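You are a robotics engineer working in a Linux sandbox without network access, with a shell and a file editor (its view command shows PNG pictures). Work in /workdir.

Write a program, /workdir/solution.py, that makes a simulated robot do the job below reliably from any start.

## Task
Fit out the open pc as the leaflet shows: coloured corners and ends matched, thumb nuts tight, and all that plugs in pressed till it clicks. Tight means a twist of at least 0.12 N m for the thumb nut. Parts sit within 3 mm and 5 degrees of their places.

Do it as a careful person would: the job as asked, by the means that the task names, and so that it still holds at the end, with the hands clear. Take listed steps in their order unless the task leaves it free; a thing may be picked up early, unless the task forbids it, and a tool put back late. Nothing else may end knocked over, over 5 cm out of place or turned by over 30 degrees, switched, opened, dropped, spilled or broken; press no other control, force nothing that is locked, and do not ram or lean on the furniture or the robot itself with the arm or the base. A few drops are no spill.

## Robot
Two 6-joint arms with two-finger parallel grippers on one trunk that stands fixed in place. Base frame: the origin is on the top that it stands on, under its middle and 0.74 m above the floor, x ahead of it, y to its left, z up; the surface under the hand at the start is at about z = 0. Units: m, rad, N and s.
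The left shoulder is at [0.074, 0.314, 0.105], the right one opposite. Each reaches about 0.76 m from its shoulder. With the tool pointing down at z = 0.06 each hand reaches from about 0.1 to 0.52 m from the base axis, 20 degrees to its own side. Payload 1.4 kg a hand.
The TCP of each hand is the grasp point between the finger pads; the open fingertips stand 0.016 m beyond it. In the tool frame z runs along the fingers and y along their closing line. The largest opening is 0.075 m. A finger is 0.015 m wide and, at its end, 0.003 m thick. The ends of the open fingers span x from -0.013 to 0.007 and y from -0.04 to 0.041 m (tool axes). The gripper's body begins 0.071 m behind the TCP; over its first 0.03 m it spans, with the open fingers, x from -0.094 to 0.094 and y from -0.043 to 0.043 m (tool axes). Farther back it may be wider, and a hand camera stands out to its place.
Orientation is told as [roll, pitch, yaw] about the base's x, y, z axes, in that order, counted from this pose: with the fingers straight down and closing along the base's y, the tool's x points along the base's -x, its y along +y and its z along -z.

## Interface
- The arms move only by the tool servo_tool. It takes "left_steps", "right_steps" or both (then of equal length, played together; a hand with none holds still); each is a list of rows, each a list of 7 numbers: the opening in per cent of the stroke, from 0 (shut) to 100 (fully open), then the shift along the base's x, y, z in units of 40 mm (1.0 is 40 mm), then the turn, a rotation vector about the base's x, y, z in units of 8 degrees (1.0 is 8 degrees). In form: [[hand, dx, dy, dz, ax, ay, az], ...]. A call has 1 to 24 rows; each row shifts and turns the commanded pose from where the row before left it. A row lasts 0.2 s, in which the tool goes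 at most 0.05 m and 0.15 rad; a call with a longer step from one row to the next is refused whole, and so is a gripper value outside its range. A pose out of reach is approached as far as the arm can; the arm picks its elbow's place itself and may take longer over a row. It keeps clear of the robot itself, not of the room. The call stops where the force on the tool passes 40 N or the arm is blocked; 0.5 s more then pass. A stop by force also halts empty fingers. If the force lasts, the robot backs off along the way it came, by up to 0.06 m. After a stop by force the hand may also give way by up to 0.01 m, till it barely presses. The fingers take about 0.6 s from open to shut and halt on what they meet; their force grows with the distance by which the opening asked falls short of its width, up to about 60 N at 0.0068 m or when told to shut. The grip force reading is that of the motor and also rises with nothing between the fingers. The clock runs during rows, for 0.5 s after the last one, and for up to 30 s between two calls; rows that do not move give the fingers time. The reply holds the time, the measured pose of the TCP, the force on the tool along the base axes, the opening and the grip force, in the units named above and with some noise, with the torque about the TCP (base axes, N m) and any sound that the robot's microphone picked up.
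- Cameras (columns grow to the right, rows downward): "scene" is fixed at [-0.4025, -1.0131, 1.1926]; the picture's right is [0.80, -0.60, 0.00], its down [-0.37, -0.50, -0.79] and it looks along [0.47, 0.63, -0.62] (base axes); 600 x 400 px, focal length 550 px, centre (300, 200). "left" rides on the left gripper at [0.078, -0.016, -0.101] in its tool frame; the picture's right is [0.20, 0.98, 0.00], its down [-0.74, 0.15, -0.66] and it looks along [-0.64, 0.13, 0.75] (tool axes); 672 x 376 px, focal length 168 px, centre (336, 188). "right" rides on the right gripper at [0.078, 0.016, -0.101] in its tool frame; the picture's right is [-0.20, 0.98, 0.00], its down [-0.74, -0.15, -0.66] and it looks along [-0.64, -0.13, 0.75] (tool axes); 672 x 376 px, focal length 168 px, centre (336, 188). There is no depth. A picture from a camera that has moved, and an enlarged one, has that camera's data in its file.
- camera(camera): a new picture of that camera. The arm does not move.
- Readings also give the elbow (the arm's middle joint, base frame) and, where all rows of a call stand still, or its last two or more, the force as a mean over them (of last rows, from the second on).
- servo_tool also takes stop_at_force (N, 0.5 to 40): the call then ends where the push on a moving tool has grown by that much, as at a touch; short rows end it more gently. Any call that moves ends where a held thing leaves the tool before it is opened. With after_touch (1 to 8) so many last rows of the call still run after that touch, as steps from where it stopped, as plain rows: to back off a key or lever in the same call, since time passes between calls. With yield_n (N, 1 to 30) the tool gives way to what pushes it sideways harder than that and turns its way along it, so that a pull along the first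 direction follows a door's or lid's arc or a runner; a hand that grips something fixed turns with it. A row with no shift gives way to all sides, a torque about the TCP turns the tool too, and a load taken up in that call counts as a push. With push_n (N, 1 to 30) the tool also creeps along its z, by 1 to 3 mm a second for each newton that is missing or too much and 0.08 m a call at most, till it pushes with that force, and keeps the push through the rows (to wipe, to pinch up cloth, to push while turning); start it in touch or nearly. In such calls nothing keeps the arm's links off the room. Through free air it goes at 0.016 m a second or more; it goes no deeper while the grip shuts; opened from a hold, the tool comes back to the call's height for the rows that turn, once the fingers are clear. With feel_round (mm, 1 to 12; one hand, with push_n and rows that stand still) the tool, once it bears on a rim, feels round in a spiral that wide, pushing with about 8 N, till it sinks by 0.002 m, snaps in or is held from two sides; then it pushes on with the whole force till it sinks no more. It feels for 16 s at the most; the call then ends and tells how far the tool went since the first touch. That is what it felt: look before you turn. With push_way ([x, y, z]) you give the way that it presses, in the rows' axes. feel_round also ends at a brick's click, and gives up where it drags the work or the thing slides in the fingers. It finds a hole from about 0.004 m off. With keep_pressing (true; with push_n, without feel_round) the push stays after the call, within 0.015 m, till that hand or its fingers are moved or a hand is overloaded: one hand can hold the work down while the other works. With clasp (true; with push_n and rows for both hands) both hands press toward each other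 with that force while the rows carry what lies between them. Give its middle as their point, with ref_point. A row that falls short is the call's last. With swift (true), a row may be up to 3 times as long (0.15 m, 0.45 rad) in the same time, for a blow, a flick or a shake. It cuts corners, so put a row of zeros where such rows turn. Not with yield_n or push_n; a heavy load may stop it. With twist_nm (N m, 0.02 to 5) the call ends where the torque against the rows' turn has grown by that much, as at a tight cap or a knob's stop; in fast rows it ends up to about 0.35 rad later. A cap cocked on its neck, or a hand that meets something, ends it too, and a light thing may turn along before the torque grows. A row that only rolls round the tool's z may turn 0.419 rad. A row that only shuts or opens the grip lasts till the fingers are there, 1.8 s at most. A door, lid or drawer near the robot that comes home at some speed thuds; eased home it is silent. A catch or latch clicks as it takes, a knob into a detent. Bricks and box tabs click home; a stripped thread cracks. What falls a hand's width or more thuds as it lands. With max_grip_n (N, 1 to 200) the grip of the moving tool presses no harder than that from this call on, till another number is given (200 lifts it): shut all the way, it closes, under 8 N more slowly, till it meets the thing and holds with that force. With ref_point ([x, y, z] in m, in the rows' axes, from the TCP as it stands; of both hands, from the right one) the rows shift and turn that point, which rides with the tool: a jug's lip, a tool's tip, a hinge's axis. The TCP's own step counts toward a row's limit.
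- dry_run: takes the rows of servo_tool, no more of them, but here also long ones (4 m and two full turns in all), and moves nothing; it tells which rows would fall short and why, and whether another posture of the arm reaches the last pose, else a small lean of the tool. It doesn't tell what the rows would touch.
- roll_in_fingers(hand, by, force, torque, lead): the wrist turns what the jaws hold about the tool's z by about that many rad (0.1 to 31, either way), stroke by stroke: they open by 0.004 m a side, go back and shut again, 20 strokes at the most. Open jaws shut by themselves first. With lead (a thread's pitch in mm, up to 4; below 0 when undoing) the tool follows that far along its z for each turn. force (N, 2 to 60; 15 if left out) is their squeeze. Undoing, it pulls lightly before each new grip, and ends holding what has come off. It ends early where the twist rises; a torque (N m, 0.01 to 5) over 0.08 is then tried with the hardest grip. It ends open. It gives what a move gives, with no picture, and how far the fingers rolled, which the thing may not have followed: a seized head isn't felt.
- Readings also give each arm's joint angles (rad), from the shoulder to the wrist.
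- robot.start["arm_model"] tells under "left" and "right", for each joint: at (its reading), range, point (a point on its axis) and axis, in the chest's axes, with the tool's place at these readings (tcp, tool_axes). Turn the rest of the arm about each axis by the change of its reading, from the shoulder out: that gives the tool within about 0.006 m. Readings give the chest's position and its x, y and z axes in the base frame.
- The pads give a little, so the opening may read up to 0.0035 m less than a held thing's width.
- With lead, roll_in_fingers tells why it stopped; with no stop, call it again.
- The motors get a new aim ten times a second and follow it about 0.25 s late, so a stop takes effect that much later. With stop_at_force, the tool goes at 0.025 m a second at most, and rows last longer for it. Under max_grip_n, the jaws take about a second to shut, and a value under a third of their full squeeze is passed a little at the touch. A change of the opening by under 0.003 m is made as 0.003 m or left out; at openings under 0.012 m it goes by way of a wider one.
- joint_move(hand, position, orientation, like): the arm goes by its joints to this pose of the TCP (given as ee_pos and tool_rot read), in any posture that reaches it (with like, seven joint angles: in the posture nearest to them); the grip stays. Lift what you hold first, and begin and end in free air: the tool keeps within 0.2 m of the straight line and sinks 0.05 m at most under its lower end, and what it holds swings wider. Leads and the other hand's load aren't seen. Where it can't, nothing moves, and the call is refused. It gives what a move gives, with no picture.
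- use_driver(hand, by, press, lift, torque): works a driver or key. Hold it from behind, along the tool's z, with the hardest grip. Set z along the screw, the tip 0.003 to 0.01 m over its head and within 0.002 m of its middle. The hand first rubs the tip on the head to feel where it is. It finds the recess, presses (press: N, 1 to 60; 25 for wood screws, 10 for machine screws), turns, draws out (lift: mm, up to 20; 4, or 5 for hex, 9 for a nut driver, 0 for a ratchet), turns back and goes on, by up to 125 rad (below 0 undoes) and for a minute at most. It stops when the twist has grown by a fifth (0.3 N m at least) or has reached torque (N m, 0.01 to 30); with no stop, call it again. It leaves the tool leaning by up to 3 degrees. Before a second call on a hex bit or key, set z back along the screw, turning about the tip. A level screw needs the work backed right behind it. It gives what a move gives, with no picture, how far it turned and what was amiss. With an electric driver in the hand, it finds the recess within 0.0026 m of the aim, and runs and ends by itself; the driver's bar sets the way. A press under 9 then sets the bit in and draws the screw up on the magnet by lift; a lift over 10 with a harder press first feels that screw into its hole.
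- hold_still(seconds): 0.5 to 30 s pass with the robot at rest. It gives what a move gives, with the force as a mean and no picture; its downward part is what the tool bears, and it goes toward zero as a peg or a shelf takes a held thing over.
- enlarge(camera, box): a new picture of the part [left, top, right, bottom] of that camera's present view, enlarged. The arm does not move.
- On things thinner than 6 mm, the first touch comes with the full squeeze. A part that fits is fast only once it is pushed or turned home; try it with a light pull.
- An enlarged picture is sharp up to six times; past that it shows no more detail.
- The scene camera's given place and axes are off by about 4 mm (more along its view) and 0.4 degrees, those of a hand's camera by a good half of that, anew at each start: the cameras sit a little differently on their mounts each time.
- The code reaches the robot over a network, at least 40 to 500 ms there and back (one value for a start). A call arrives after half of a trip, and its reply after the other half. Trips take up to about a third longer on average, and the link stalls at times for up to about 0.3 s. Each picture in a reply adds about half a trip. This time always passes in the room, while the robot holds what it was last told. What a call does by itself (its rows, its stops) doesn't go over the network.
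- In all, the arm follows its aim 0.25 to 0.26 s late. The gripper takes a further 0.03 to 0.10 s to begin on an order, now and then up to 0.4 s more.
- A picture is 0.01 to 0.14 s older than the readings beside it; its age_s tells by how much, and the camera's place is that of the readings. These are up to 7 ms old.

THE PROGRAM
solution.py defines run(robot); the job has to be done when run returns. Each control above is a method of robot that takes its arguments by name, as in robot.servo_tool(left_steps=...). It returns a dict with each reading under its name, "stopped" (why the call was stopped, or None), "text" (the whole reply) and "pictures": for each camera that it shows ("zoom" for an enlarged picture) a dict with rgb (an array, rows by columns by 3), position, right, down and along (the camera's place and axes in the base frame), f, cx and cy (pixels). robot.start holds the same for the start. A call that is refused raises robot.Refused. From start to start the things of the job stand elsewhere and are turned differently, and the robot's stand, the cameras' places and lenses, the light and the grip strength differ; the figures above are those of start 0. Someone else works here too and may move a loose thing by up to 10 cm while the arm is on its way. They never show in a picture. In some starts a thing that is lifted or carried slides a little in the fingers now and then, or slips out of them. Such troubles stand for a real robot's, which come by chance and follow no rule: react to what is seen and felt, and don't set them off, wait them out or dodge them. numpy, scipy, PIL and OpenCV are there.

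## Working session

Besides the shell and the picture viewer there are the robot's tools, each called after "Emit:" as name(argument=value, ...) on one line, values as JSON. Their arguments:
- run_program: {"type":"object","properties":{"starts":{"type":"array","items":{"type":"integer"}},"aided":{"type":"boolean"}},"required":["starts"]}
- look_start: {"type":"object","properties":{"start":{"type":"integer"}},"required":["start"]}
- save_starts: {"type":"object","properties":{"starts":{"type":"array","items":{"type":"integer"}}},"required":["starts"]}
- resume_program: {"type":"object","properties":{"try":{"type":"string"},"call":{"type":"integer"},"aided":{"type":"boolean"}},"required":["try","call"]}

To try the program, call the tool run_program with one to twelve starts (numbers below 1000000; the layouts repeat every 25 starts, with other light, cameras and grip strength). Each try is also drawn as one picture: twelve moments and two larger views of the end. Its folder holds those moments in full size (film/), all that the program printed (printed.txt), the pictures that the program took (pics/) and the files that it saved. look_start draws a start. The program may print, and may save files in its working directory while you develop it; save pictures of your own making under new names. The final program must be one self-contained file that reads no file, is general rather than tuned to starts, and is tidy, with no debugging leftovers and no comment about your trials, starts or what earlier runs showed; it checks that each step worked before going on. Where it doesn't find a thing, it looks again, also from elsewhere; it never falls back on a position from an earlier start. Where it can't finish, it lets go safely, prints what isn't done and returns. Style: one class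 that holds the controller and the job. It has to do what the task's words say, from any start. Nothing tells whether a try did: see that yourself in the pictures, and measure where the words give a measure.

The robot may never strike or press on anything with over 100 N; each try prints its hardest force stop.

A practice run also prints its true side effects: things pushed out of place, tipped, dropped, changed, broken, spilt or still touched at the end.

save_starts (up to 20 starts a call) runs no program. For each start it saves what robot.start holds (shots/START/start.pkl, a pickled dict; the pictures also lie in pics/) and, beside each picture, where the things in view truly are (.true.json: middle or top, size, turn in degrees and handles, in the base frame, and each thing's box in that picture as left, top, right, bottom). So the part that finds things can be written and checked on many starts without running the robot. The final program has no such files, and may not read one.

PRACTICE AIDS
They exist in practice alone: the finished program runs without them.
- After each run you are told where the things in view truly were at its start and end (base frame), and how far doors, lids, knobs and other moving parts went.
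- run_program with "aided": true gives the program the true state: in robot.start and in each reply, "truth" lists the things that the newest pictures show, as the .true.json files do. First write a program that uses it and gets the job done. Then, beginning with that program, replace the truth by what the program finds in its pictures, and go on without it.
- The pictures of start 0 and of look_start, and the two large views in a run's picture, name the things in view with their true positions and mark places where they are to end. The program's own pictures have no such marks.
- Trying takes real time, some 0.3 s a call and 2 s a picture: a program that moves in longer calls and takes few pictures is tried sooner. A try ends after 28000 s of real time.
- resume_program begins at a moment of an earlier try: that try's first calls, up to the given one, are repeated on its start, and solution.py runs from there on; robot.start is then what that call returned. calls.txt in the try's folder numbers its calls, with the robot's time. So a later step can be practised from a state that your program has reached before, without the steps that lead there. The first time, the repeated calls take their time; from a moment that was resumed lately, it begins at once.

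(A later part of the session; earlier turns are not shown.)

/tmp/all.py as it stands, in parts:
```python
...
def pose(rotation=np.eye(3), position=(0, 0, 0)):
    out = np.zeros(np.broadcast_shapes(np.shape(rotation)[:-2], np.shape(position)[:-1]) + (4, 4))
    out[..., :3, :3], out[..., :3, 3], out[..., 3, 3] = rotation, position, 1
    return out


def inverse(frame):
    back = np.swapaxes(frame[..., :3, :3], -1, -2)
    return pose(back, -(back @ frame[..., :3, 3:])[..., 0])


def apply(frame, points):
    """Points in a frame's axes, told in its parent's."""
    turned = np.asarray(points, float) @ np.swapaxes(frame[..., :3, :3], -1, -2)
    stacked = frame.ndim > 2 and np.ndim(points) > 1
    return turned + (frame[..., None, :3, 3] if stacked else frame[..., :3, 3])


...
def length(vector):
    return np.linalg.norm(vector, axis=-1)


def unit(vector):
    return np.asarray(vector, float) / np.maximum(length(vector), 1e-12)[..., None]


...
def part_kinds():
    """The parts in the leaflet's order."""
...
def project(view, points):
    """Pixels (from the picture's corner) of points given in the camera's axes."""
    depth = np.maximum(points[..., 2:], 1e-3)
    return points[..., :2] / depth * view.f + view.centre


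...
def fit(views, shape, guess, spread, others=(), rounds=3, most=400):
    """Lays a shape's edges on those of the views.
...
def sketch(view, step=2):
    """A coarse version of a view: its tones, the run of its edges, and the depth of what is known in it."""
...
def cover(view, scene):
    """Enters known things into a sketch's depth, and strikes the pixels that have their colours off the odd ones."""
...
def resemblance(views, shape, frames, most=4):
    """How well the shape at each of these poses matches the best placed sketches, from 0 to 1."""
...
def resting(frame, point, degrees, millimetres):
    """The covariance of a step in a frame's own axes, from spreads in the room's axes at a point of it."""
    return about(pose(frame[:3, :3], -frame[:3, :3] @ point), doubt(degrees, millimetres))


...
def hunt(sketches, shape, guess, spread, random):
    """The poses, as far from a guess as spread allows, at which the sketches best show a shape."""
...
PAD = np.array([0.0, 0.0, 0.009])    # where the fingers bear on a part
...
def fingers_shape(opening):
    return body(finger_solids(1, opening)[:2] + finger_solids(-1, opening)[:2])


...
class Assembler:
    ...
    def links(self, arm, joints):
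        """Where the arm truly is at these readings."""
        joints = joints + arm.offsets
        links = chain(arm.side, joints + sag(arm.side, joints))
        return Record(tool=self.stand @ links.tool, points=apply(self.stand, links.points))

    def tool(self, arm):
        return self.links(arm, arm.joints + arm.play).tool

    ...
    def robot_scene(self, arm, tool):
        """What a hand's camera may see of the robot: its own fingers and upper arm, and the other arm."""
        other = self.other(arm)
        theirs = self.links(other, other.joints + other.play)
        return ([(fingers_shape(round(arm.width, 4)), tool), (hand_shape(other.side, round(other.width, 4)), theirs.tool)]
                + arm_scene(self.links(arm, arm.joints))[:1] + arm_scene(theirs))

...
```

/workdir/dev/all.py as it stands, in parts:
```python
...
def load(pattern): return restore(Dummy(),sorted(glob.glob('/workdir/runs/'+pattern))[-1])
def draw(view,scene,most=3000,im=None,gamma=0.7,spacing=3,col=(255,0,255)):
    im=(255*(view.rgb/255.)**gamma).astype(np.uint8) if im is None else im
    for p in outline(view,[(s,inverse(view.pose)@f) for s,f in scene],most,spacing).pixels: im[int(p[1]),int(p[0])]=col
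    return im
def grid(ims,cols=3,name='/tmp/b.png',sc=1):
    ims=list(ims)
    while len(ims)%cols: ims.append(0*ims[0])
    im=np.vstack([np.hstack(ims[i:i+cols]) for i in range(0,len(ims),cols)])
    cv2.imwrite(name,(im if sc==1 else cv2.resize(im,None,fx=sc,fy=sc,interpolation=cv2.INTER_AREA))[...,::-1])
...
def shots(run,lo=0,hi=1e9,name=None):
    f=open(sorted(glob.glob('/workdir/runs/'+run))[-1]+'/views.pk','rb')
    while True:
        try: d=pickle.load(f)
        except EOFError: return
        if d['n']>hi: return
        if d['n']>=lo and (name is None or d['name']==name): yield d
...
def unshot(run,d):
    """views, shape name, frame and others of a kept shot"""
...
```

View /tmp/b.png

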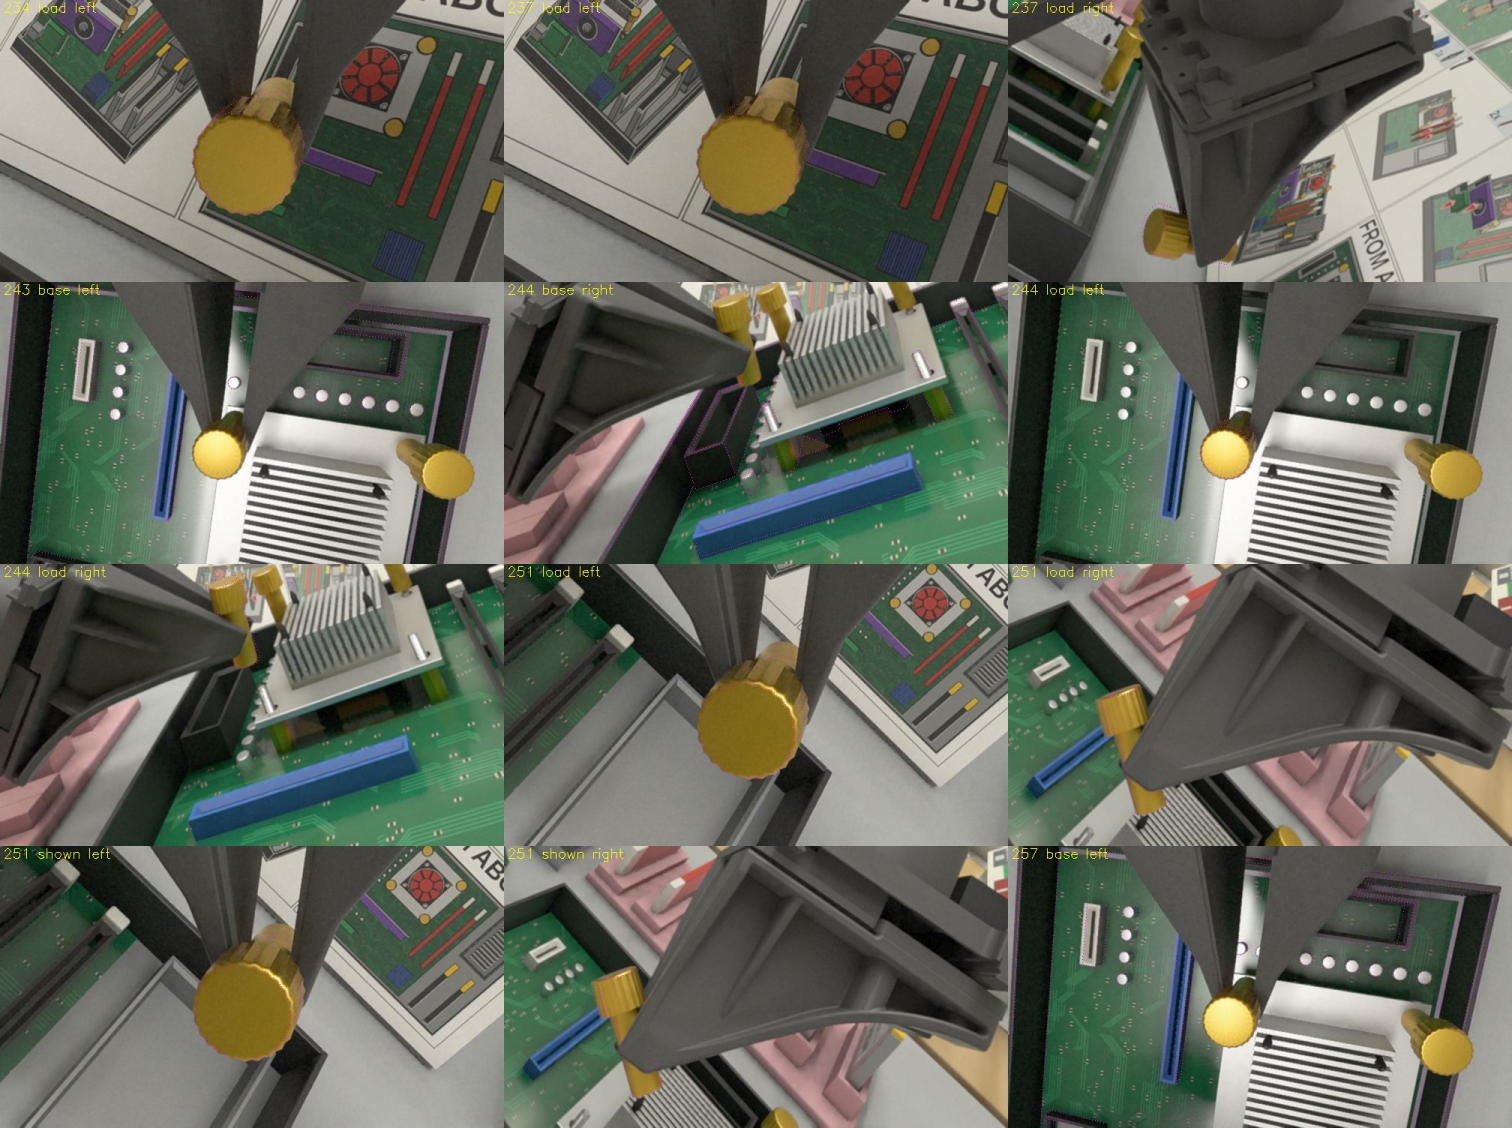

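```bash
cd /workdir && awk '/== 2.2/{f=1} f' runs/057_start72/log.txt | grep "register\|load thumb\|seen" | cut -c1-130 | sed -n 4,40p; echo; cat > /tmp/g8.py <<'EOF'
import re,glob,numpy as np
np.set_printoptions(precision=1,suppress=True,linewidth=200)
for f in sorted(glob.glob('/workdir/runs/057_*/log.txt')):
    t=open(f).read(); t=t[t.index('== 2.0'):]
    R=re.findall(r'\[(\d+)\]    register (\w+) found ([\d.]+) \[.*?\] \[(.*?)\]',t); last={}
    for n,a,fo,o in R: last[int(n)]=(a,float(fo),np.array(o.split(),float))
    own=[v for n,v in last.items() if n+1 in last]
    print(f[14:25],len(own),'z',np.array([v[2][2] for v in own])[:22])
EOF
python3 /tmp/g8.py
```

```text
[243]    register left found 0.43 [ 0.1  0.1 -0.1] [ 1.2  0.3 -0.9]
[244]    register right found 0.36 [0.  0.2 0.1] [-1.5  0.1 -0.2]
[244]    register right found 0.48 [-0.1  0.1 -0.2] [-0.8  0.9 -0.8]
[244] load thumb nut views 2 found 0.19 width 9.8 [-0.  -2.5 -0.   1.9 -0.  -0.7]
[251]    register right found 0.43 [ 0.1 -0.4 -0.2] [ 1.9 -7.8 -1.1]
[251] load thumb nut views 2 found 0.46 width 9.8 [ 0.5 -3.7  0.5 -0.1  0.7  4.2]
[257]    register left found 0.41 [0.1 0.2 0. ] [ 1.5  1.4 -0.8]
[258]    register right found 0.23 [ 0.3 -2.  -3.1] [-1.9 -1.6  0.8]
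[258]    register right found 0.48 [-0.   0.2  0.2] [-1.3  0.6 -0.7]
[258] load thumb nut views 2 found 0.19 width 9.8 [ 0.1 -0.5  0.   0.  -0.4 -0.3]
[260]    register left found 0.40 [ 0.1  0.1 -0. ] [ 1.5  1.2 -1.1]
[260]    register left found 0.49 [-0.   0.2 -0.1] [ 1.6  1.5 -1.6]
[261]    register right found 0.21 [-1.3  0.4 -2. ] [-8.6 -5.7  6.8]
[261]    register right found 0.48 [0.  0.1 0.1] [-0.5  1.1 -1.1]
[261] load thumb nut views 2 found 0.17 width 9.8 [ 0.1 -0.8  0.1 -0.5  0.1  0. ]
[271]   seen [ 1.5  0.6 -0.1 -2.   4.6  5.9] height 6.0 F [-0.2 -0.3  4.1] 
[272]    register left found 0.39 [ 0.2 -0.  -0.2] [ 1.9  0.4 -0.4]
[272]    register left found 0.49 [ 0.1 -0.1 -0.3] [ 1.9  0.7 -0.7]
[273]    register right found 0.28 [-0.   1.3 -0.7] [-0.4  0.3 -0.6]
[273]    register right found 0.47 [0.  0.2 0.2] [-1.1  1.1 -0.9]
[273] load thumb nut views 2 found 0.21 width 9.8 [ 0.  -0.2  0.   0.1 -0.1 -0.2]
[273]   seen [ 1.7  0.8 -0.3 -1.4  5.1  6.8] height 7.0 F [-0.2 -0.3  4.1] 
[276]    register left found 0.41 [ 0.   0.2 -0.2] [ 1.2 -0.1 -0.8]
[277]    register right found 0.30 [-0.4  0.3 -0.9] [-2.4  0.5  0.3]
[277]    register right found 0.48 [0.  0.1 0.2] [-1.3  1.3 -0.7]
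[277] load thumb nut views 2 found 0.19 width 9.8 [ 0.1 -0.2  0.   0.2 -0.2 -0.2]
[288]   seen [ 1.8  0.7  0.2 -1.4  4.6  6.1] height 6.3 F [ 0.6 -1.2  4.5] 
[289]    register left found 0.39 [ 0.2 -0.  -0.3] [ 2.1 -0.  -0. ]
[289]    register left found 0.49 [ 0.  -0.  -0.4] [ 2.1  0.3 -0.3]
[290]    register right found 0.37 [0.1 0.1 0.4] [-2.2  0.9  0.1]
[290]    register right found 0.49 [0.1 0.1 0.1] [-1.3  1.6 -0.8]
[290] load thumb nut views 2 found 0.19 width 9.8 [ 0.  -0.1 -0.   0.3 -0.1 -0.3]
[290]   seen [ 2.   0.8  0.1 -1.5  5.4  7. ] height 7.2 F [ 0.6 -1.2  4.5] 
[301]    register left found 0.42 [ 0.   0.1 -0.1] [ 1.2  0.2 -1.1]
[302]    register right found 0.45 [-0.1  0.2  0. ] [-1.7  0.2 -0.2]
[302] load thumb nut views 2 found 0.13 width 9.8 [ 0.  -0.6  0.1 -0.2  0.2 -0.5]
[308]    register right found 0.39 [ 0.6  0.1 -0.2] [ 0.7  4.4 -8. ]

057_start64 14 z [-0.9 -0.8 -0.6 -0.6  0.2 -0.6 -0.4 -0.3 -0.5 -1.4  0.5  0.3  0.8  0.5]
057_start66 8 z [-0.2  0.4  0.3  0.1 -1.1 -0.9  0.  -1. ]
057_start67 19 z [-2.1 -0.4 -0.5  0.7 -0.7  0.3 -0.5 -0.8 -0.8  0.3 -1.  -0.3 -0.2  0.5 -0.5 -0.7 -1.   0.1 -0.4]
057_start68 13 z [-1.1 -1.1 -0.3 -0.5 -0.7 -0.6  0.1 -0.6  0.2  0.3  0.2  0.9  0.1]
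057_start69 11 z [ 0.2  0.   1.   0.1 -0.1 -0.2  0.6 -0.3  0.1 -0.2  0.7]
057_start72 29 z [-0.8 -0.7  0.2 -0.6 -0.9 -0.5 -0.7 -0.9 -0.5 -0.5 -0.9 -0.8 -1.6 -0.7 -0.8 -0.3 -1.1 -0.8 -0.9  0.3 -1.  -0.9]
057_start73 24 z [ 1.5 -1.3 -0.9 -1.2 -1.  -1.3 -0.5 -0.6 -0.2 -0.1  0.3  0.2  1.   0.8  0.9  7.4  1.2  1.   0.3  1.1 -0.2 -0.5]
057_start75 24 z [-0.  -0.1  0.2 -0.1 -0.4 -0.1 -0.1  0.7 -0.5  1.  -0.  -0.9  0.   0.   1.1 -0.1  1.  -2.5 -0.6 -0.2  1.3 -0.3]
057_start77 38 z [ 0.3  0.3  1.3  0.3  0.8  0.4  0.1  0.5  0.1 -0.1 -0.5 -0.1  0.2 -0.   0.6 -0.1  0.4 -0.1  1.1 -0.2  0.3 -0.2]
057_start79 18 z [-0.1 -0.3  0.3 -0.2 -1.1 -1.  -0.6 -0.9 -0.3 -0.4  0.1 -0.9  0.2 -0.1  0.6 -0.6  0.8  0.1]
057_start80 15 z [-0.8  0.3  0.1  0.5  0.3 -0.4 -0.6  0.2 -1.2 -9.8 -0.7 -0.6 -0.6  0.5 -0.4]
057_start81 19 z [-0.6 -0.7 -0.  -0.6 -2.  -1.7 -2.  -0.7 -1.8  0.4  0.2  0.6  0.3 -1.  -0.6  0.1 -0.8 -0.2 -0.9]
```

```bash
cd /workdir && cat > /tmp/g9.py <<'EOF'
exec(open('/workdir/dev/all.py').read())
D=pickle.load(open('/tmp/nuts.pk','rb')); shape=part_kinds()[2].shape; ims=[]
for run,n in eval(sys.argv[1]):
    d=[d for d in D if d['run']==run and d['n']==n and d['name']=='load'][0]; V,others=unshot(run,d); F=d['frame']; S=360
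    print(n,'foot in tool',(inverse(V[0].tool)@F)[:3,3]*1e3,'axis',(inverse(V[0].tool)@F)[:3,2]*100)
    for k,v in enumerate(V):
        fing=(fingers_shape(round(V[0].arm.width,4)),V[0].tool)
        im=draw(v,[(shape,F),fing],spacing=3,gamma=.55); im=draw(v,[fing,(shape,F)],im=im,col=(0,255,255))
        L=inverse(v.pose)@F; c=project(v,apply(L,[0,0,.02])); s=S/(.075*v.f/apply(L,[0,0,.02])[2])
        ims.append(cv2.warpAffine(im,np.array([[s,0,S/2-s*c[0]],[0,s,S/2-s*c[1]]]),(S,S),flags=cv2.INTER_CUBIC))
grid(ims,4)
EOF
python3 /tmp/g9.py "[('057_start72',251),('057_start72',258),('057_start72',308),('057_start72',315)]"
```

```text
251 foot in tool [-10.4   0.4  26.5] axis [ 75.1   1.2 -66.1]
258 foot in tool [-10.6  -0.   26.2] axis [ 75.8   1.5 -65.2]
308 foot in tool [-9.3  0.3 26.8] axis [ 72.5   1.6 -68.9]
315 foot in tool [-9.8  0.7 26.9] axis [ 73.6   1.  -67.7]
```

View /tmp/b.png

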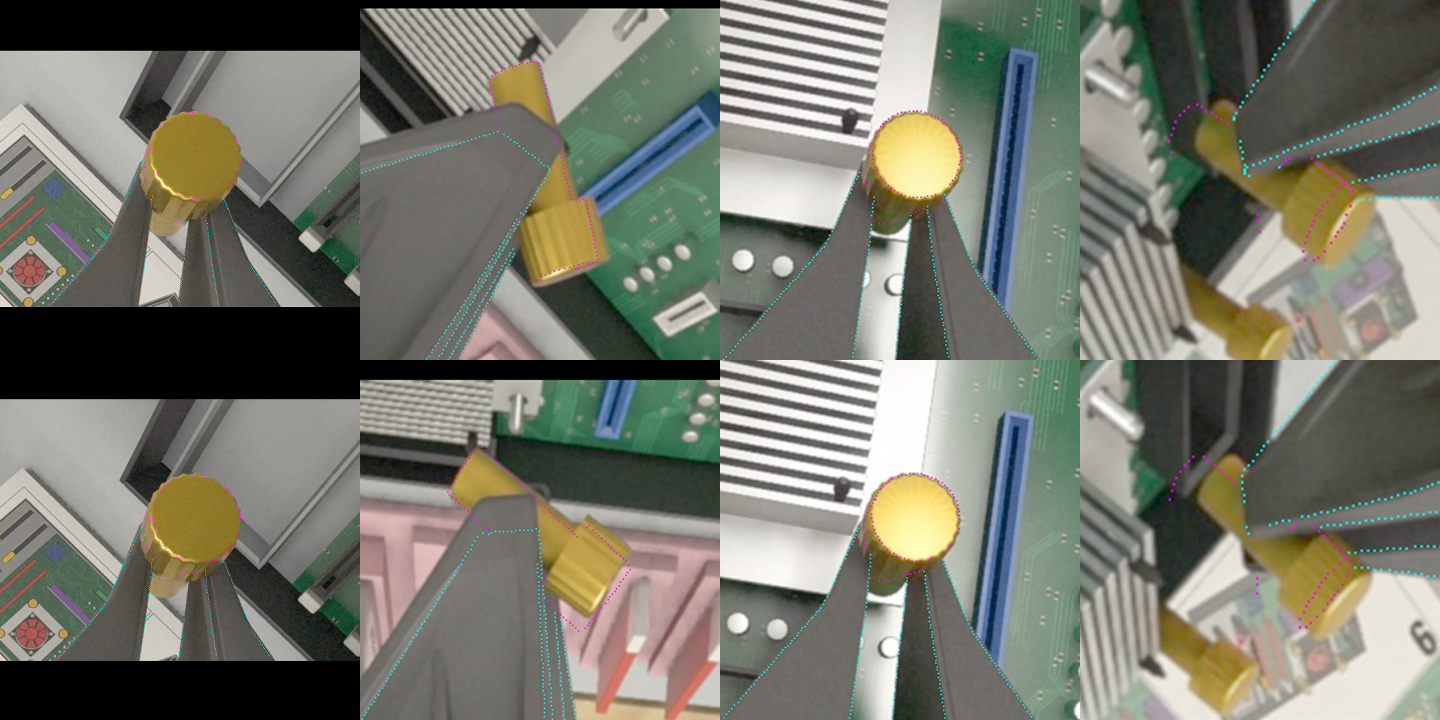

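```bash
cd /workdir && cat > /tmp/h1.py <<'EOF'
import re,glob,numpy as np,pickle
np.set_printoptions(precision=1,suppress=True,linewidth=200)
A=[]
for pat in('046','047','056','057'):
    S=[]
    for f in sorted(glob.glob('/workdir/runs/%s_*/log.txt'%pat)):
        L=open(f).read().split('\n')
        for i,l in enumerate(L):
            m=re.match(r'\[(\d+)\] load (.*) views 2 found ([\d.]+)',l); r=re.match(r'\[(\d+)\]    register (\w+) found ([\d.]+) \[.*?\] \[(.*?)\]',L[i-1])
            if m and r and 'register' not in L[i-2]: S.append((f.split('/')[3],int(m[1]),m[2],float(r[3]),np.array(r[4].split(),float),float(m[3])))
    d=np.array([np.linalg.norm(s[4]) for s in S]); print(pat,len(S),np.histogram(d,[0,1,2,3,4,5,6,7,8,10,30])[0],'found',np.percentile([s[3]*100 for s in S],[5,25,50,75])); A+=S
pickle.dump(A,open('/tmp/A.pk','wb'))
for s in A:
    if np.linalg.norm(s[4])>5.5: print(*s)
EOF
python3 /tmp/h1.py; grep -n "def fingers_shape" -B14 -A22 src/e_arm.py | cut -c1-190; sed -n '/^def register/,/^def bedded/p' src/d_vision2.py; grep -n '"finger"\|"robot"\|"grey"\|"slate"\|"black"' src/b_solids.py
```

```text
046 210 [ 8 26 35 43 31 22 19 10  7  9] found [33. 39. 44. 50.]
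047 157 [ 7 21 35 31 24 17  8  6  2  6] found [31.8 41.  45.  52. ]
056 60 [ 2 14 11 11  6  5  4  3  4  0] found [31.9 40.8 44.5 51.2]
057 61 [ 2 10 18  3  9  3  6  3  3  4] found [37. 42. 45. 48.]
046_start62 408 thumb nut 0.39 [-6.9  6.6 -1.4] 0.45
046_start62 1088 network card 0.47 [ 1.4 -1.2  6.7] 0.5
046_start62 1210 graphics card 0.49 [ 6.3 -1.4  2.4] 0.58
046_start63 602 thumb nut 0.59 [-1.1  1.9  6.2] 0.51
046_start64 537 thumb nut 0.4 [5.4 2.8 3.2] 0.44
046_start64 579 thumb nut 0.45 [5.6 0.  0.6] 0.29
046_start64 1103 memory module 0.41 [ 5.  -3.7  3.3] 0.62
046_start64 1199 memory module 0.32 [ 5.5 -2.6  3.8] 0.59
046_start64 1221 memory module 0.45 [-4.2  4.  -3.9] 0.55
046_start64 1230 memory module 0.5 [-5.8  3.8  0.2] 0.37
046_start64 1333 network card 0.45 [5.  5.9 2. ] 0.29
046_start64 1375 network card 0.63 [-5.3  1.1 -1. ] 0.5
046_start64 1405 network card 0.55 [-8.6  1.1  0.9] 0.43
046_start64 1437 network card 0.4 [ 4.4 -2.5  2.6] 0.53
046_start64 1565 graphics card 0.59 [-3.9  4.9  2.8] 0.42
046_start64 1741 disk drive 0.39 [ 5.  -4.5  3.1] 0.71
046_start66 357 thumb nut 0.42 [-3.8  2.2 -4. ] 0.52
046_start66 605 thumb nut 0.41 [1.7 0.8 5.2] 0.37
046_start66 610 thumb nut 0.47 [-1.2  3.4  4.6] 0.39
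046_start66 618 thumb nut 0.42 [11.2  4.6  3.6] 0.29
046_start66 1246 memory module 0.5 [5.2 3.  3.8] 0.65
046_start66 1561 disk drive 0.44 [2.3 4.5 5.4] 0.57
046_start67 288 thumb nut 0.36 [-4.4 -7.4  2. ] 0.33
046_start67 303 thumb nut 0.3 [ -7.8 -18.3   4.4] 0.22
046_start67 793 thumb nut 0.55 [-5.8 -5.4  1.8] 0.36
046_start67 1288 memory module 0.39 [1.4 3.3 4.7] 0.5
046_start67 1311 memory module 0.41 [0.1 1.  5.9] 0.64
046_start67 1386 network card 0.54 [-4.  -4.   2.1] 0.53
046_start67 1417 network card 0.27 [13.8 -7.  -0.1] 0.32
046_start67 1484 network card 0.26 [-4.2  2.9  6.1] 0.21
046_start68 264 thumb nut 0.37 [-6.1  3.2  0.3] 0.5
046_start68 424 thumb nut 0.43 [4.3 1.3 4.9] 0.44
046_start68 541 thumb nut 0.42 [-2.7  4.7 -4.2] 0.19
046_start68 571 thumb nut 0.36 [-5.8  1.5 -1.2] 0.27
046_start68 1049 small heat sink 0.3 [4.1 3.6 3.2] 0.41
046_start68 1076 small heat sink 0.33 [ 7.4  1.6 -0.2] 0.33
046_start68 1083 small heat sink 0.37 [9.6 4.2 1.8] 0.31
046_start68 1173 case fan 0.39 [-6.5  2.3  1. ] 0.62
046_start68 1226 memory module 0.5 [ 8.4 -0.3  2.6] 0.56
046_start68 1251 memory module 0.42 [-6.1 -0.8  1.5] 0.65
046_start68 1316 memory module 0.37 [9.1 0.8 8.7] 0.48
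046_start68 1368 memory module 0.44 [7.4 2.1 0.1] 0.72
046_start68 1452 network card 0.55 [-4.8 -3.7 -0.1] 0.21
046_start68 1480 graphics card 0.49 [-13.1  -9.2  -3.6] 0.15
046_start68 1491 graphics card 0.45 [ 6.6 -2.4 -1.8] 0.18
046_start68 1497 graphics card 0.49 [ 8.1 -2.  -3.5] 0.1
046_start68 1547 graphics card 0.44 [-5.5 -0.7  0.5] 0.51
046_start68 1675 disk drive 0.41 [ 4.8 -0.9 10.7] 0.46
046_start69 818 thumb nut 0.37 [3.8 1.8 5.4] 0.44
046_start69 839 thumb nut 0.55 [-0.1 -5.6 -3.6] 0.43
046_start70 1038 memory module 0.35 [-3.7  7.  -3.5] 0.63
046_start70 1224 network card 0.35 [-10.1  -6.7  -4. ] 0.16
046_start71 540 thumb nut 0.41 [4.  7.2 8.1] 0.43
046_start73 282 thumb nut 0.36 [-2.6 -4.3 -2.8] 0.45
046_start73 977 memory module 0.42 [ 5.1 -2.4  2.5] 0.63
046_start73 1164 memory module 0.49 [ 1.8  4.4 -3.2] 0.59
047_start74 353 thumb nut 0.41 [ 5.3 -2.8  5. ] 0.33
047_start74 358 thumb nut 0.44 [-0.4 -3.9  4.4] 0.49
047_start74 366 thumb nut 0.4 [-2.2 -2.8  4.9] 0.46
047_start74 955 memory module 0.44 [ 12.7  -1.3 -11.9] 0.44
047_start74 979 memory module 0.32 [ 5.4 -5.2 -2.2] 0.43
047_start74 1162 network card 0.59 [-4.4 -3.2  2.9] 0.62
047_start74 1444 disk drive 0.41 [ -1.3 -10.3   7.3] 0.7
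047_start76 231 thumb nut 0.42 [5.6 1.5 2.5] 0.42
047_start76 643 thumb nut 0.4 [-9.5 -4.1 -0.4] 0.42
047_start76 965 memory module 0.39 [-1.3 -1.1  5.4] 0.43
047_start76 1111 memory module 0.34 [5.5 0.5 2.4] 0.65
047_start76 1511 disk drive 0.5 [ 4.7  3.7 -0.5] 0.58
047_start78 984 network card 0.52 [-1.5 -1.3 -5.9] 0.3
047_start78 1239 disk drive 0.36 [ 4.9  3.9 -3.3] 0.49
047_start79 786 thumb nut 0.58 [-0.4 -2.8  4.9] 0.13
047_start79 1758 power supply 0.42 [ 4.2 -3.2 -9.2] 0.57
047_start80 308 thumb nut 0.45 [-2.8 -4.8 -7.7] 0.47
047_start80 717 thumb nut 0.52 [-3.8  4.8  2. ] 0.37
047_start81 720 thumb nut 0.31 [-8.8  3.6  2.3] 0.38
047_start81 817 thumb nut 0.23 [-6.2 -1.5  3.8] 0.42
047_start81 915 thumb nut 0.21 [ -1.    1.2 -12. ] 0.2
047_start82 1268 memory module 0.47 [ 1.2  6.  -0.9] 0.59
047_start83 627 thumb nut 0.45 [2.5 2.9 4.2] 0.51
047_start83 1244 network card 0.51 [-3.1  2.7 -4.2] 0.43
047_start83 1278 network card 0.52 [-4.6  2.8  2. ] 0.41
047_start84 1000 memory module 0.25 [  4.8 -10.1   9.2] 0.55
047_start84 1008 memory module 0.35 [ 3.  -0.6  4.6] 0.61
047_start85 143 processor 0.55 [ 6.9 -1.4  0.4] 0.59
047_start85 663 thumb nut 0.43 [-6.9  2.7 -0.8] 0.49
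056_start65 144 network card 0.48 [ 5.7  1.8 -4.1] 0.41
056_start67 466 thumb nut 0.52 [ 5.9 -1.4 -3. ] 0.43
056_start72 285 network card 0.44 [ 6.6 -4.  -4.2] 0.26
056_start72 299 network card 0.44 [ 6.3 -3.7 -1.9] 0.36
056_start73 316 network card 0.52 [-1.2  5.4  1.2] 0.51
056_start73 347 network card 0.57 [-0.6  4.8  2.8] 0.52
056_start76 128 memory module 0.3 [6.  1.9 3.1] 0.6
056_start76 245 network card 0.32 [ 4.2  0.8 -5.2] 0.53
056_start80 296 thumb nut 0.38 [-2.4 -6.8 -4. ] 0.29
056_start81 508 thumb nut 0.37 [1.1 4.1 5.4] 0.42
056_start83 35 memory module 0.33 [-6.7  1.4  6.5] 0.54
056_start83 272 network card 0.48 [-5.9  2.3 -0.7] 0.6
056_start83 350 network card 0.26 [8.9 4.4 0.5] 0.23
057_start64 303 thumb nut 0.47 [-5.7  4.9 -2.7] 0.53
057_start64 459 thumb nut 0.47 [-6.6  1.2 -1.6] 0.63
057_start67 138 thumb nut 0.44 [ 2.9 -7.9  0.7] 0.53
057_start68 186 thumb nut 0.42 [ 7.3  4.1 -8.6] 0.29
057_start68 191 thumb nut 0.52 [ 2.2 -1.4  6.5] 0.33
057_start68 221 thumb nut 0.35 [-5.5 -1.  -2.3] 0.51
057_start68 433 thumb nut 0.51 [ 3.1 -2.9  5. ] 0.29
057_start72 237 thumb nut 0.37 [ 3.4  5.4 -0.9] 0.2
057_start72 251 thumb nut 0.43 [ 1.9 -7.8 -1.1] 0.46
057_start72 308 thumb nut 0.39 [ 0.7  4.4 -8. ] 0.41
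057_start72 351 thumb nut 0.39 [ 0.3  5.2 -9.3] 0.4
057_start72 393 thumb nut 0.38 [ 2.1  4.2 -9.3] 0.35
057_start72 489 thumb nut 0.48 [10.5 -1.5 -1. ] 0.14
057_start72 502 thumb nut 0.47 [ 6.4  3.4 -2.3] 0.18
057_start72 510 thumb nut 0.49 [3.6 2.3 4.6] 0.19
057_start75 527 thumb nut 0.43 [ 0.2 -3.6 -5.5] 0.2
93-def camera_pose(picture):
94-    return pose(axes_from(picture["along"], picture["down"]), picture["position"])
95-
96-
97-def finger_solids(side, opening):
98-    """A finger in the tool's axes, from sections of z, far edge, inner face and outer face."""
99-    sections = [(16, -5.7, 0, 2.4), (-14, -31.8, 0.9, 8.5), (-50, -63.7, 3.2, 23.7), (-62, -94, 3.5, 27),
100-                (-71, -94, 3.5, 27)]
101-    rings = [[(x, side * (opening / MM / 2 + y), z) for x in (6.3, far) for y in faces]
102-             for z, far, *faces in sections]
103-    return [hull("finger", a + b) for a, b in zip(rings, rings[1:])]
104-
105-
106-@functools.lru_cache(64)
107:def fingers_shape(opening):
108-    return body(finger_solids(1, opening)[:2] + finger_solids(-1, opening)[:2])
109-
110-
111-def palm_solids(side):
112-    """The gripper's body, its motor, and the camera on its stalk."""
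113-    y = -18 * side
114-    stalk = [(x, v + dv, z + dz) for x, v, z in ((-20, 0, -130), (80, y, -116)) for dv, dz in 7 * np.array(SIGNS)]
115-    return (box("finger", (-94, 7), (-43, 43), (-101, -71)) + rod("finger", -44, 0, [(-200, 32), (-101, 32)], 8)
116-            + box("finger", (-92, -60), (-20, 20), (-125, -101)) + [hull("finger", stalk)]
117-            + box("finger", (72, 110), span(y, 17), (-132, -94)))
118-
119-
120-@functools.lru_cache(64)
121-def hand_solids(side, opening):
122-    return finger_solids(1, opening) + finger_solids(-1, opening) + palm_solids(side)
123-
124-
125-@functools.lru_cache(8)
126-def hand_shape(side, opening):
127-    return body(hand_solids(side, opening))
128-
129-
def register(view, shape, frame, point, others, random):
    """The shift of a view's camera by which a known shape shows at its pose, most truly near a point, and its worth."""
    spread = resting(frame, apply(inverse(frame), point), [0.4, 0.4, 0.8], [3, 3, 2])
    seen = home_in([view], shape, frame, spread, others, random, 0.4, 2.25 * spread)
    shift = frame @ inverse(seen.pose)
    offset = apply(shift, point) - point
    trace('   register', view.arm.name, 'found %.2f' % seen.found, log_rot(shift[:3, :3]) / DEG, offset / MM, level=1.5)  #dbg
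    return Record(shift=shift, offset=offset, found=seen.found, merit=seen.found / (1 + (length(offset) / 0.012) ** 2))


def bedded(kind, frame, slant=2 * DEG):
8:    "black": (-1.45, 0.02, -0.01, 0.55, 0.18),
9:    "slate": (-0.75, 0.0, 0.02, 0.42, 0.1),
10:    "finger": (-1.15, 0.02, -0.03, 0.5, 0.13),
```

```bash
cd /workdir; sed -n '/^def hunt/,/^def gauge(/p' src/d_vision2.py | head -22; grep -n "def tool" -A4 src/g_robot.py; grep -n "def picture" -A18 src/g_robot.py | cut -c1-170; grep -n "register(" src/*.py | cut -c1-170
cat > /tmp/h2.py <<'EOF'
exec(open('/workdir/dev/all.py').read())
A=pickle.load(open('/tmp/A.pk','rb')); want={}
for s in A: want.setdefault(s[0],set()).add(s[1])
out=[]
for run,ns in want.items():
    for d in shots(run,name='load'):
        if d['n'] in ns and len(d['views'])==2: d['run']=run; out.append(d)
pickle.dump(out,open('/tmp/free.pk','wb')); print(len(out))
EOF
python3 /tmp/h2.py
```

```text
def hunt(sketches, shape, guess, spread, random):
    """The poses, as far from a guess as spread allows, at which the sketches best show a shape."""
    scale = np.linalg.cholesky(spread).T
    steps = random.normal(size=(1500, 6)) * 1.2
    for keep, sway in ((60, 0.45), (40, 0.3), (20, 0.2), (10, 0.12), (3, 0)):
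        frames = nudged(guess, steps @ scale)
        scores = resemblance(sketches, shape, frames) * np.exp(-0.008 * (steps ** 2).sum(1))
        kept = thin_out(frames, -scores, [shape.low, shape.high], keep, 0.03 * length(shape.high - shape.low))
        steps = np.r_[steps[kept], np.repeat(steps[kept], 14, 0) + random.normal(size=(14 * len(kept), 6)) * sway]
    return frames[kept]


def home_in(views, shape, guess, spread, others, random, enough=0.45, wide=None, clearly=1.1):
    """Fits a shape to the views; where its edges are not found at once, searches widely for a clearly better pose."""
    fits = [fit(views, shape, guess, spread, others, 5)]
    if fits[0].found >= enough:
        return fits[0]
    coarse, spread = [sketch(view, 4) for view in views], spread if wide is None else wide
    for view, own in zip(views, coarse):
        cover(own, view.own + others)
    fits += [fit(views, shape, frame, spread / 9, others, 5) for frame in hunt(coarse, shape, guess, spread, random)]
    looks = resemblance(coarse, shape, np.array([seen.pose for seen in fits]))
64:    def tool(self, arm):
65-        return self.links(arm, arm.joints + arm.play).tool
66-
67-    def solve(self, arm, tool):
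68-        """The readings at which the tool truly has this pose."""
287:    def picture(self, arm, middle, zoom):
288-        """An enlarged picture from this hand, around a pixel of its whole view."""
289-        size = arm.lens.size
290-        half = size / 2 / np.clip(zoom, 1.01, 6)
291-        middle = np.clip(middle, half + 0.01, size - half - 0.01)
292-        shot = self.robot.enlarge(camera=arm.name, box=[*(middle - half), *(middle + half)])["pictures"]["zoom"]
293-        joints = unchain(arm.side, camera_pose(shot) @ inverse(arm.given_mount)) + arm.play
294-        tool = self.links(arm, joints).tool
295-        return Record(arm=arm, joints=joints, tool=tool, pose=tool @ arm.mount, own=self.robot_scene(arm, tool),
296-                      rgb=cv2.GaussianBlur(np.asarray(shot["rgb"], np.uint8), (0, 0), 0.7), white=arm.white,
297-                      f=shot["f"], centre=np.array([shot["cx"], shot["cy"]]), size=size)
298-
299-    def robot_scene(self, arm, tool):
300-        """What a hand's camera may see of the robot: its own fingers and upper arm, and the other arm."""
301-        other = self.other(arm)
302-        theirs = self.links(other, other.joints + other.play)
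303-        return ([(fingers_shape(round(arm.width, 4)), tool), (hand_shape(other.side, round(other.width, 4)), theirs.tool)]
304-                + arm_scene(self.links(arm, arm.joints))[:1] + arm_scene(theirs))
305-
src/d_vision2.py:356:def register(view, shape, frame, point, others, random):
src/l_look.py:109:            laid = register(side, fingers, tool, apply(tool, PAD), [(shape, frame)], self.random)
src/l_look.py:182:        laid = register(view, base.shape, base.pose, point, hiding(base), self.random)
src/l_look.py:186:            rival = register(view, whole, self.pc.pose, point, hiding(self.pc, *fitted), self.random)
488
```

```bash
cd /workdir && cat > /tmp/h3.py <<'EOF'
exec(open('/workdir/dev/all.py').read())
D=pickle.load(open('/tmp/free.pk','rb')); S={k.name:k.shape for k in part_kinds()}; out=[]; rnd=np.random.default_rng(0)
for i,d in list(enumerate(D))[int(sys.argv[1])::2]:
    if d['run'][:3] not in sys.argv[2]: continue
    V,_=unshot(d['run'],d); a=CUR[0]; v=V[1]; tool=V[0].tool; was=v.pose
    v.tool=a.links(v.arm,v.joints).tool; v.pose=v.tool@v.arm.mount; v.own=a.robot_scene(v.arm,v.tool); v.own.pop(1)
    shape=fingers_shape(round(V[0].arm.width,4)); others=[(S[d['shape']],d['frame'])]; point=apply(tool,PAD)
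    spread=resting(tool,PAD,[.4,.4,.8],[3,3,2]); t=time.time()
    coarse=[sketch(v,4)]; cover(coarse[0],v.own+others)
    fits=[fit([v],shape,tool,spread,others,5)]+[fit([v],shape,f,2.25*spread/9,others,5) for f in hunt(coarse,shape,tool,2.25*spread,rnd)]
    fits.append(fit([v],shape,v.pose@inverse(was)@tool,spread/9,others,5))
    looks=resemblance(coarse,shape,np.array([s.pose for s in fits]))
    out.append(dict(i=i,raw=v.pose,poses=[s.pose for s in fits],found=np.array([s.found for s in fits]),looks=looks,off=np.array([apply(s.pose,PAD)-point for s in fits]),t=time.time()-t,sight=unit(point-v.pose[:3,3]),across=abs(unit(point-v.pose[:3,3])@tool[:3,1])))
pickle.dump(out,open('/tmp/H%s.pk'%sys.argv[1],'wb'))
EOF
time (python3 /tmp/h3.py 0 046,057 & python3 /tmp/h3.py 1 046,057; wait)
cat > /tmp/h4.py <<'EOF'
exec(open('/workdir/dev/all.py').read())
D=pickle.load(open('/tmp/free.pk','rb')); O=sorted(pickle.load(open('/tmp/H0.pk','rb'))+pickle.load(open('/tmp/H1.pk','rb')),key=lambda o:o['i']); S={k.name:k.shape for k in part_kinds()}
lat=lambda o,k:length(np.cross(o['off'][k],o['sight']))*1e3
pick=lambda o:(np.sqrt(np.maximum(o['looks'],0)+.02)*o['found'])[:-1].argmax()
print(len(O),np.mean([o['t'] for o in O])); b=[0,1,2,3,4,5,6,7,8,10,30]
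print('old',np.histogram([lat(o,-1) for o in O],b)[0]); print('new',np.histogram([lat(o,pick(o)) for o in O],b)[0])
sel=[o for o in O if length(np.cross(o['off'][-1]-o['off'][pick(o)],o['sight']))>.003 or lat(o,pick(o))>6]; print(len(sel)); ims=[]
for o in sel[int(sys.argv[1]):][:35]:
    d=D[o['i']]; V,_=unshot(d['run'],d); v=V[1]; v.pose=o['raw']; f=fingers_shape(round(V[0].arm.width,4)); k=pick(o); Z_=215
    im=draw(v,[(f,o['poses'][-1])],gamma=.5,spacing=2); im=draw(v,[(f,o['poses'][k])],im=im,col=(0,255,255),spacing=2)
    L=inverse(v.pose)@V[0].tool; c=project(v,apply(L,[-.012,0,-.005])); s=Z_/(.09*v.f/L[2,3])
    im=cv2.warpAffine(cv2.GaussianBlur(im,(0,0),.6),np.array([[s,0,Z_/2-s*c[0]],[0,s,Z_/2-s*c[1]]]),(Z_,Z_))
    cv2.putText(im,'%d o%.0f %.2f %.2f n%.0f %.2f %.2f'%(o['i'],lat(o,-1),o['found'][-1],o['looks'][-1],lat(o,k),o['found'][k],o['looks'][k]),(1,11),0,.37,(255,255,0),1); ims.append(im)
grid(ims,7)
EOF
python3 /tmp/h4.py 0
```

```text
271 0.16620339414730284
old [22 56 55 55 27 19 18  8  6  5]
new [22 43 44 46 36 25 22 15  7 11]
81
real	0m40.597s
user	1m18.573s
sys	0m0.896s
```

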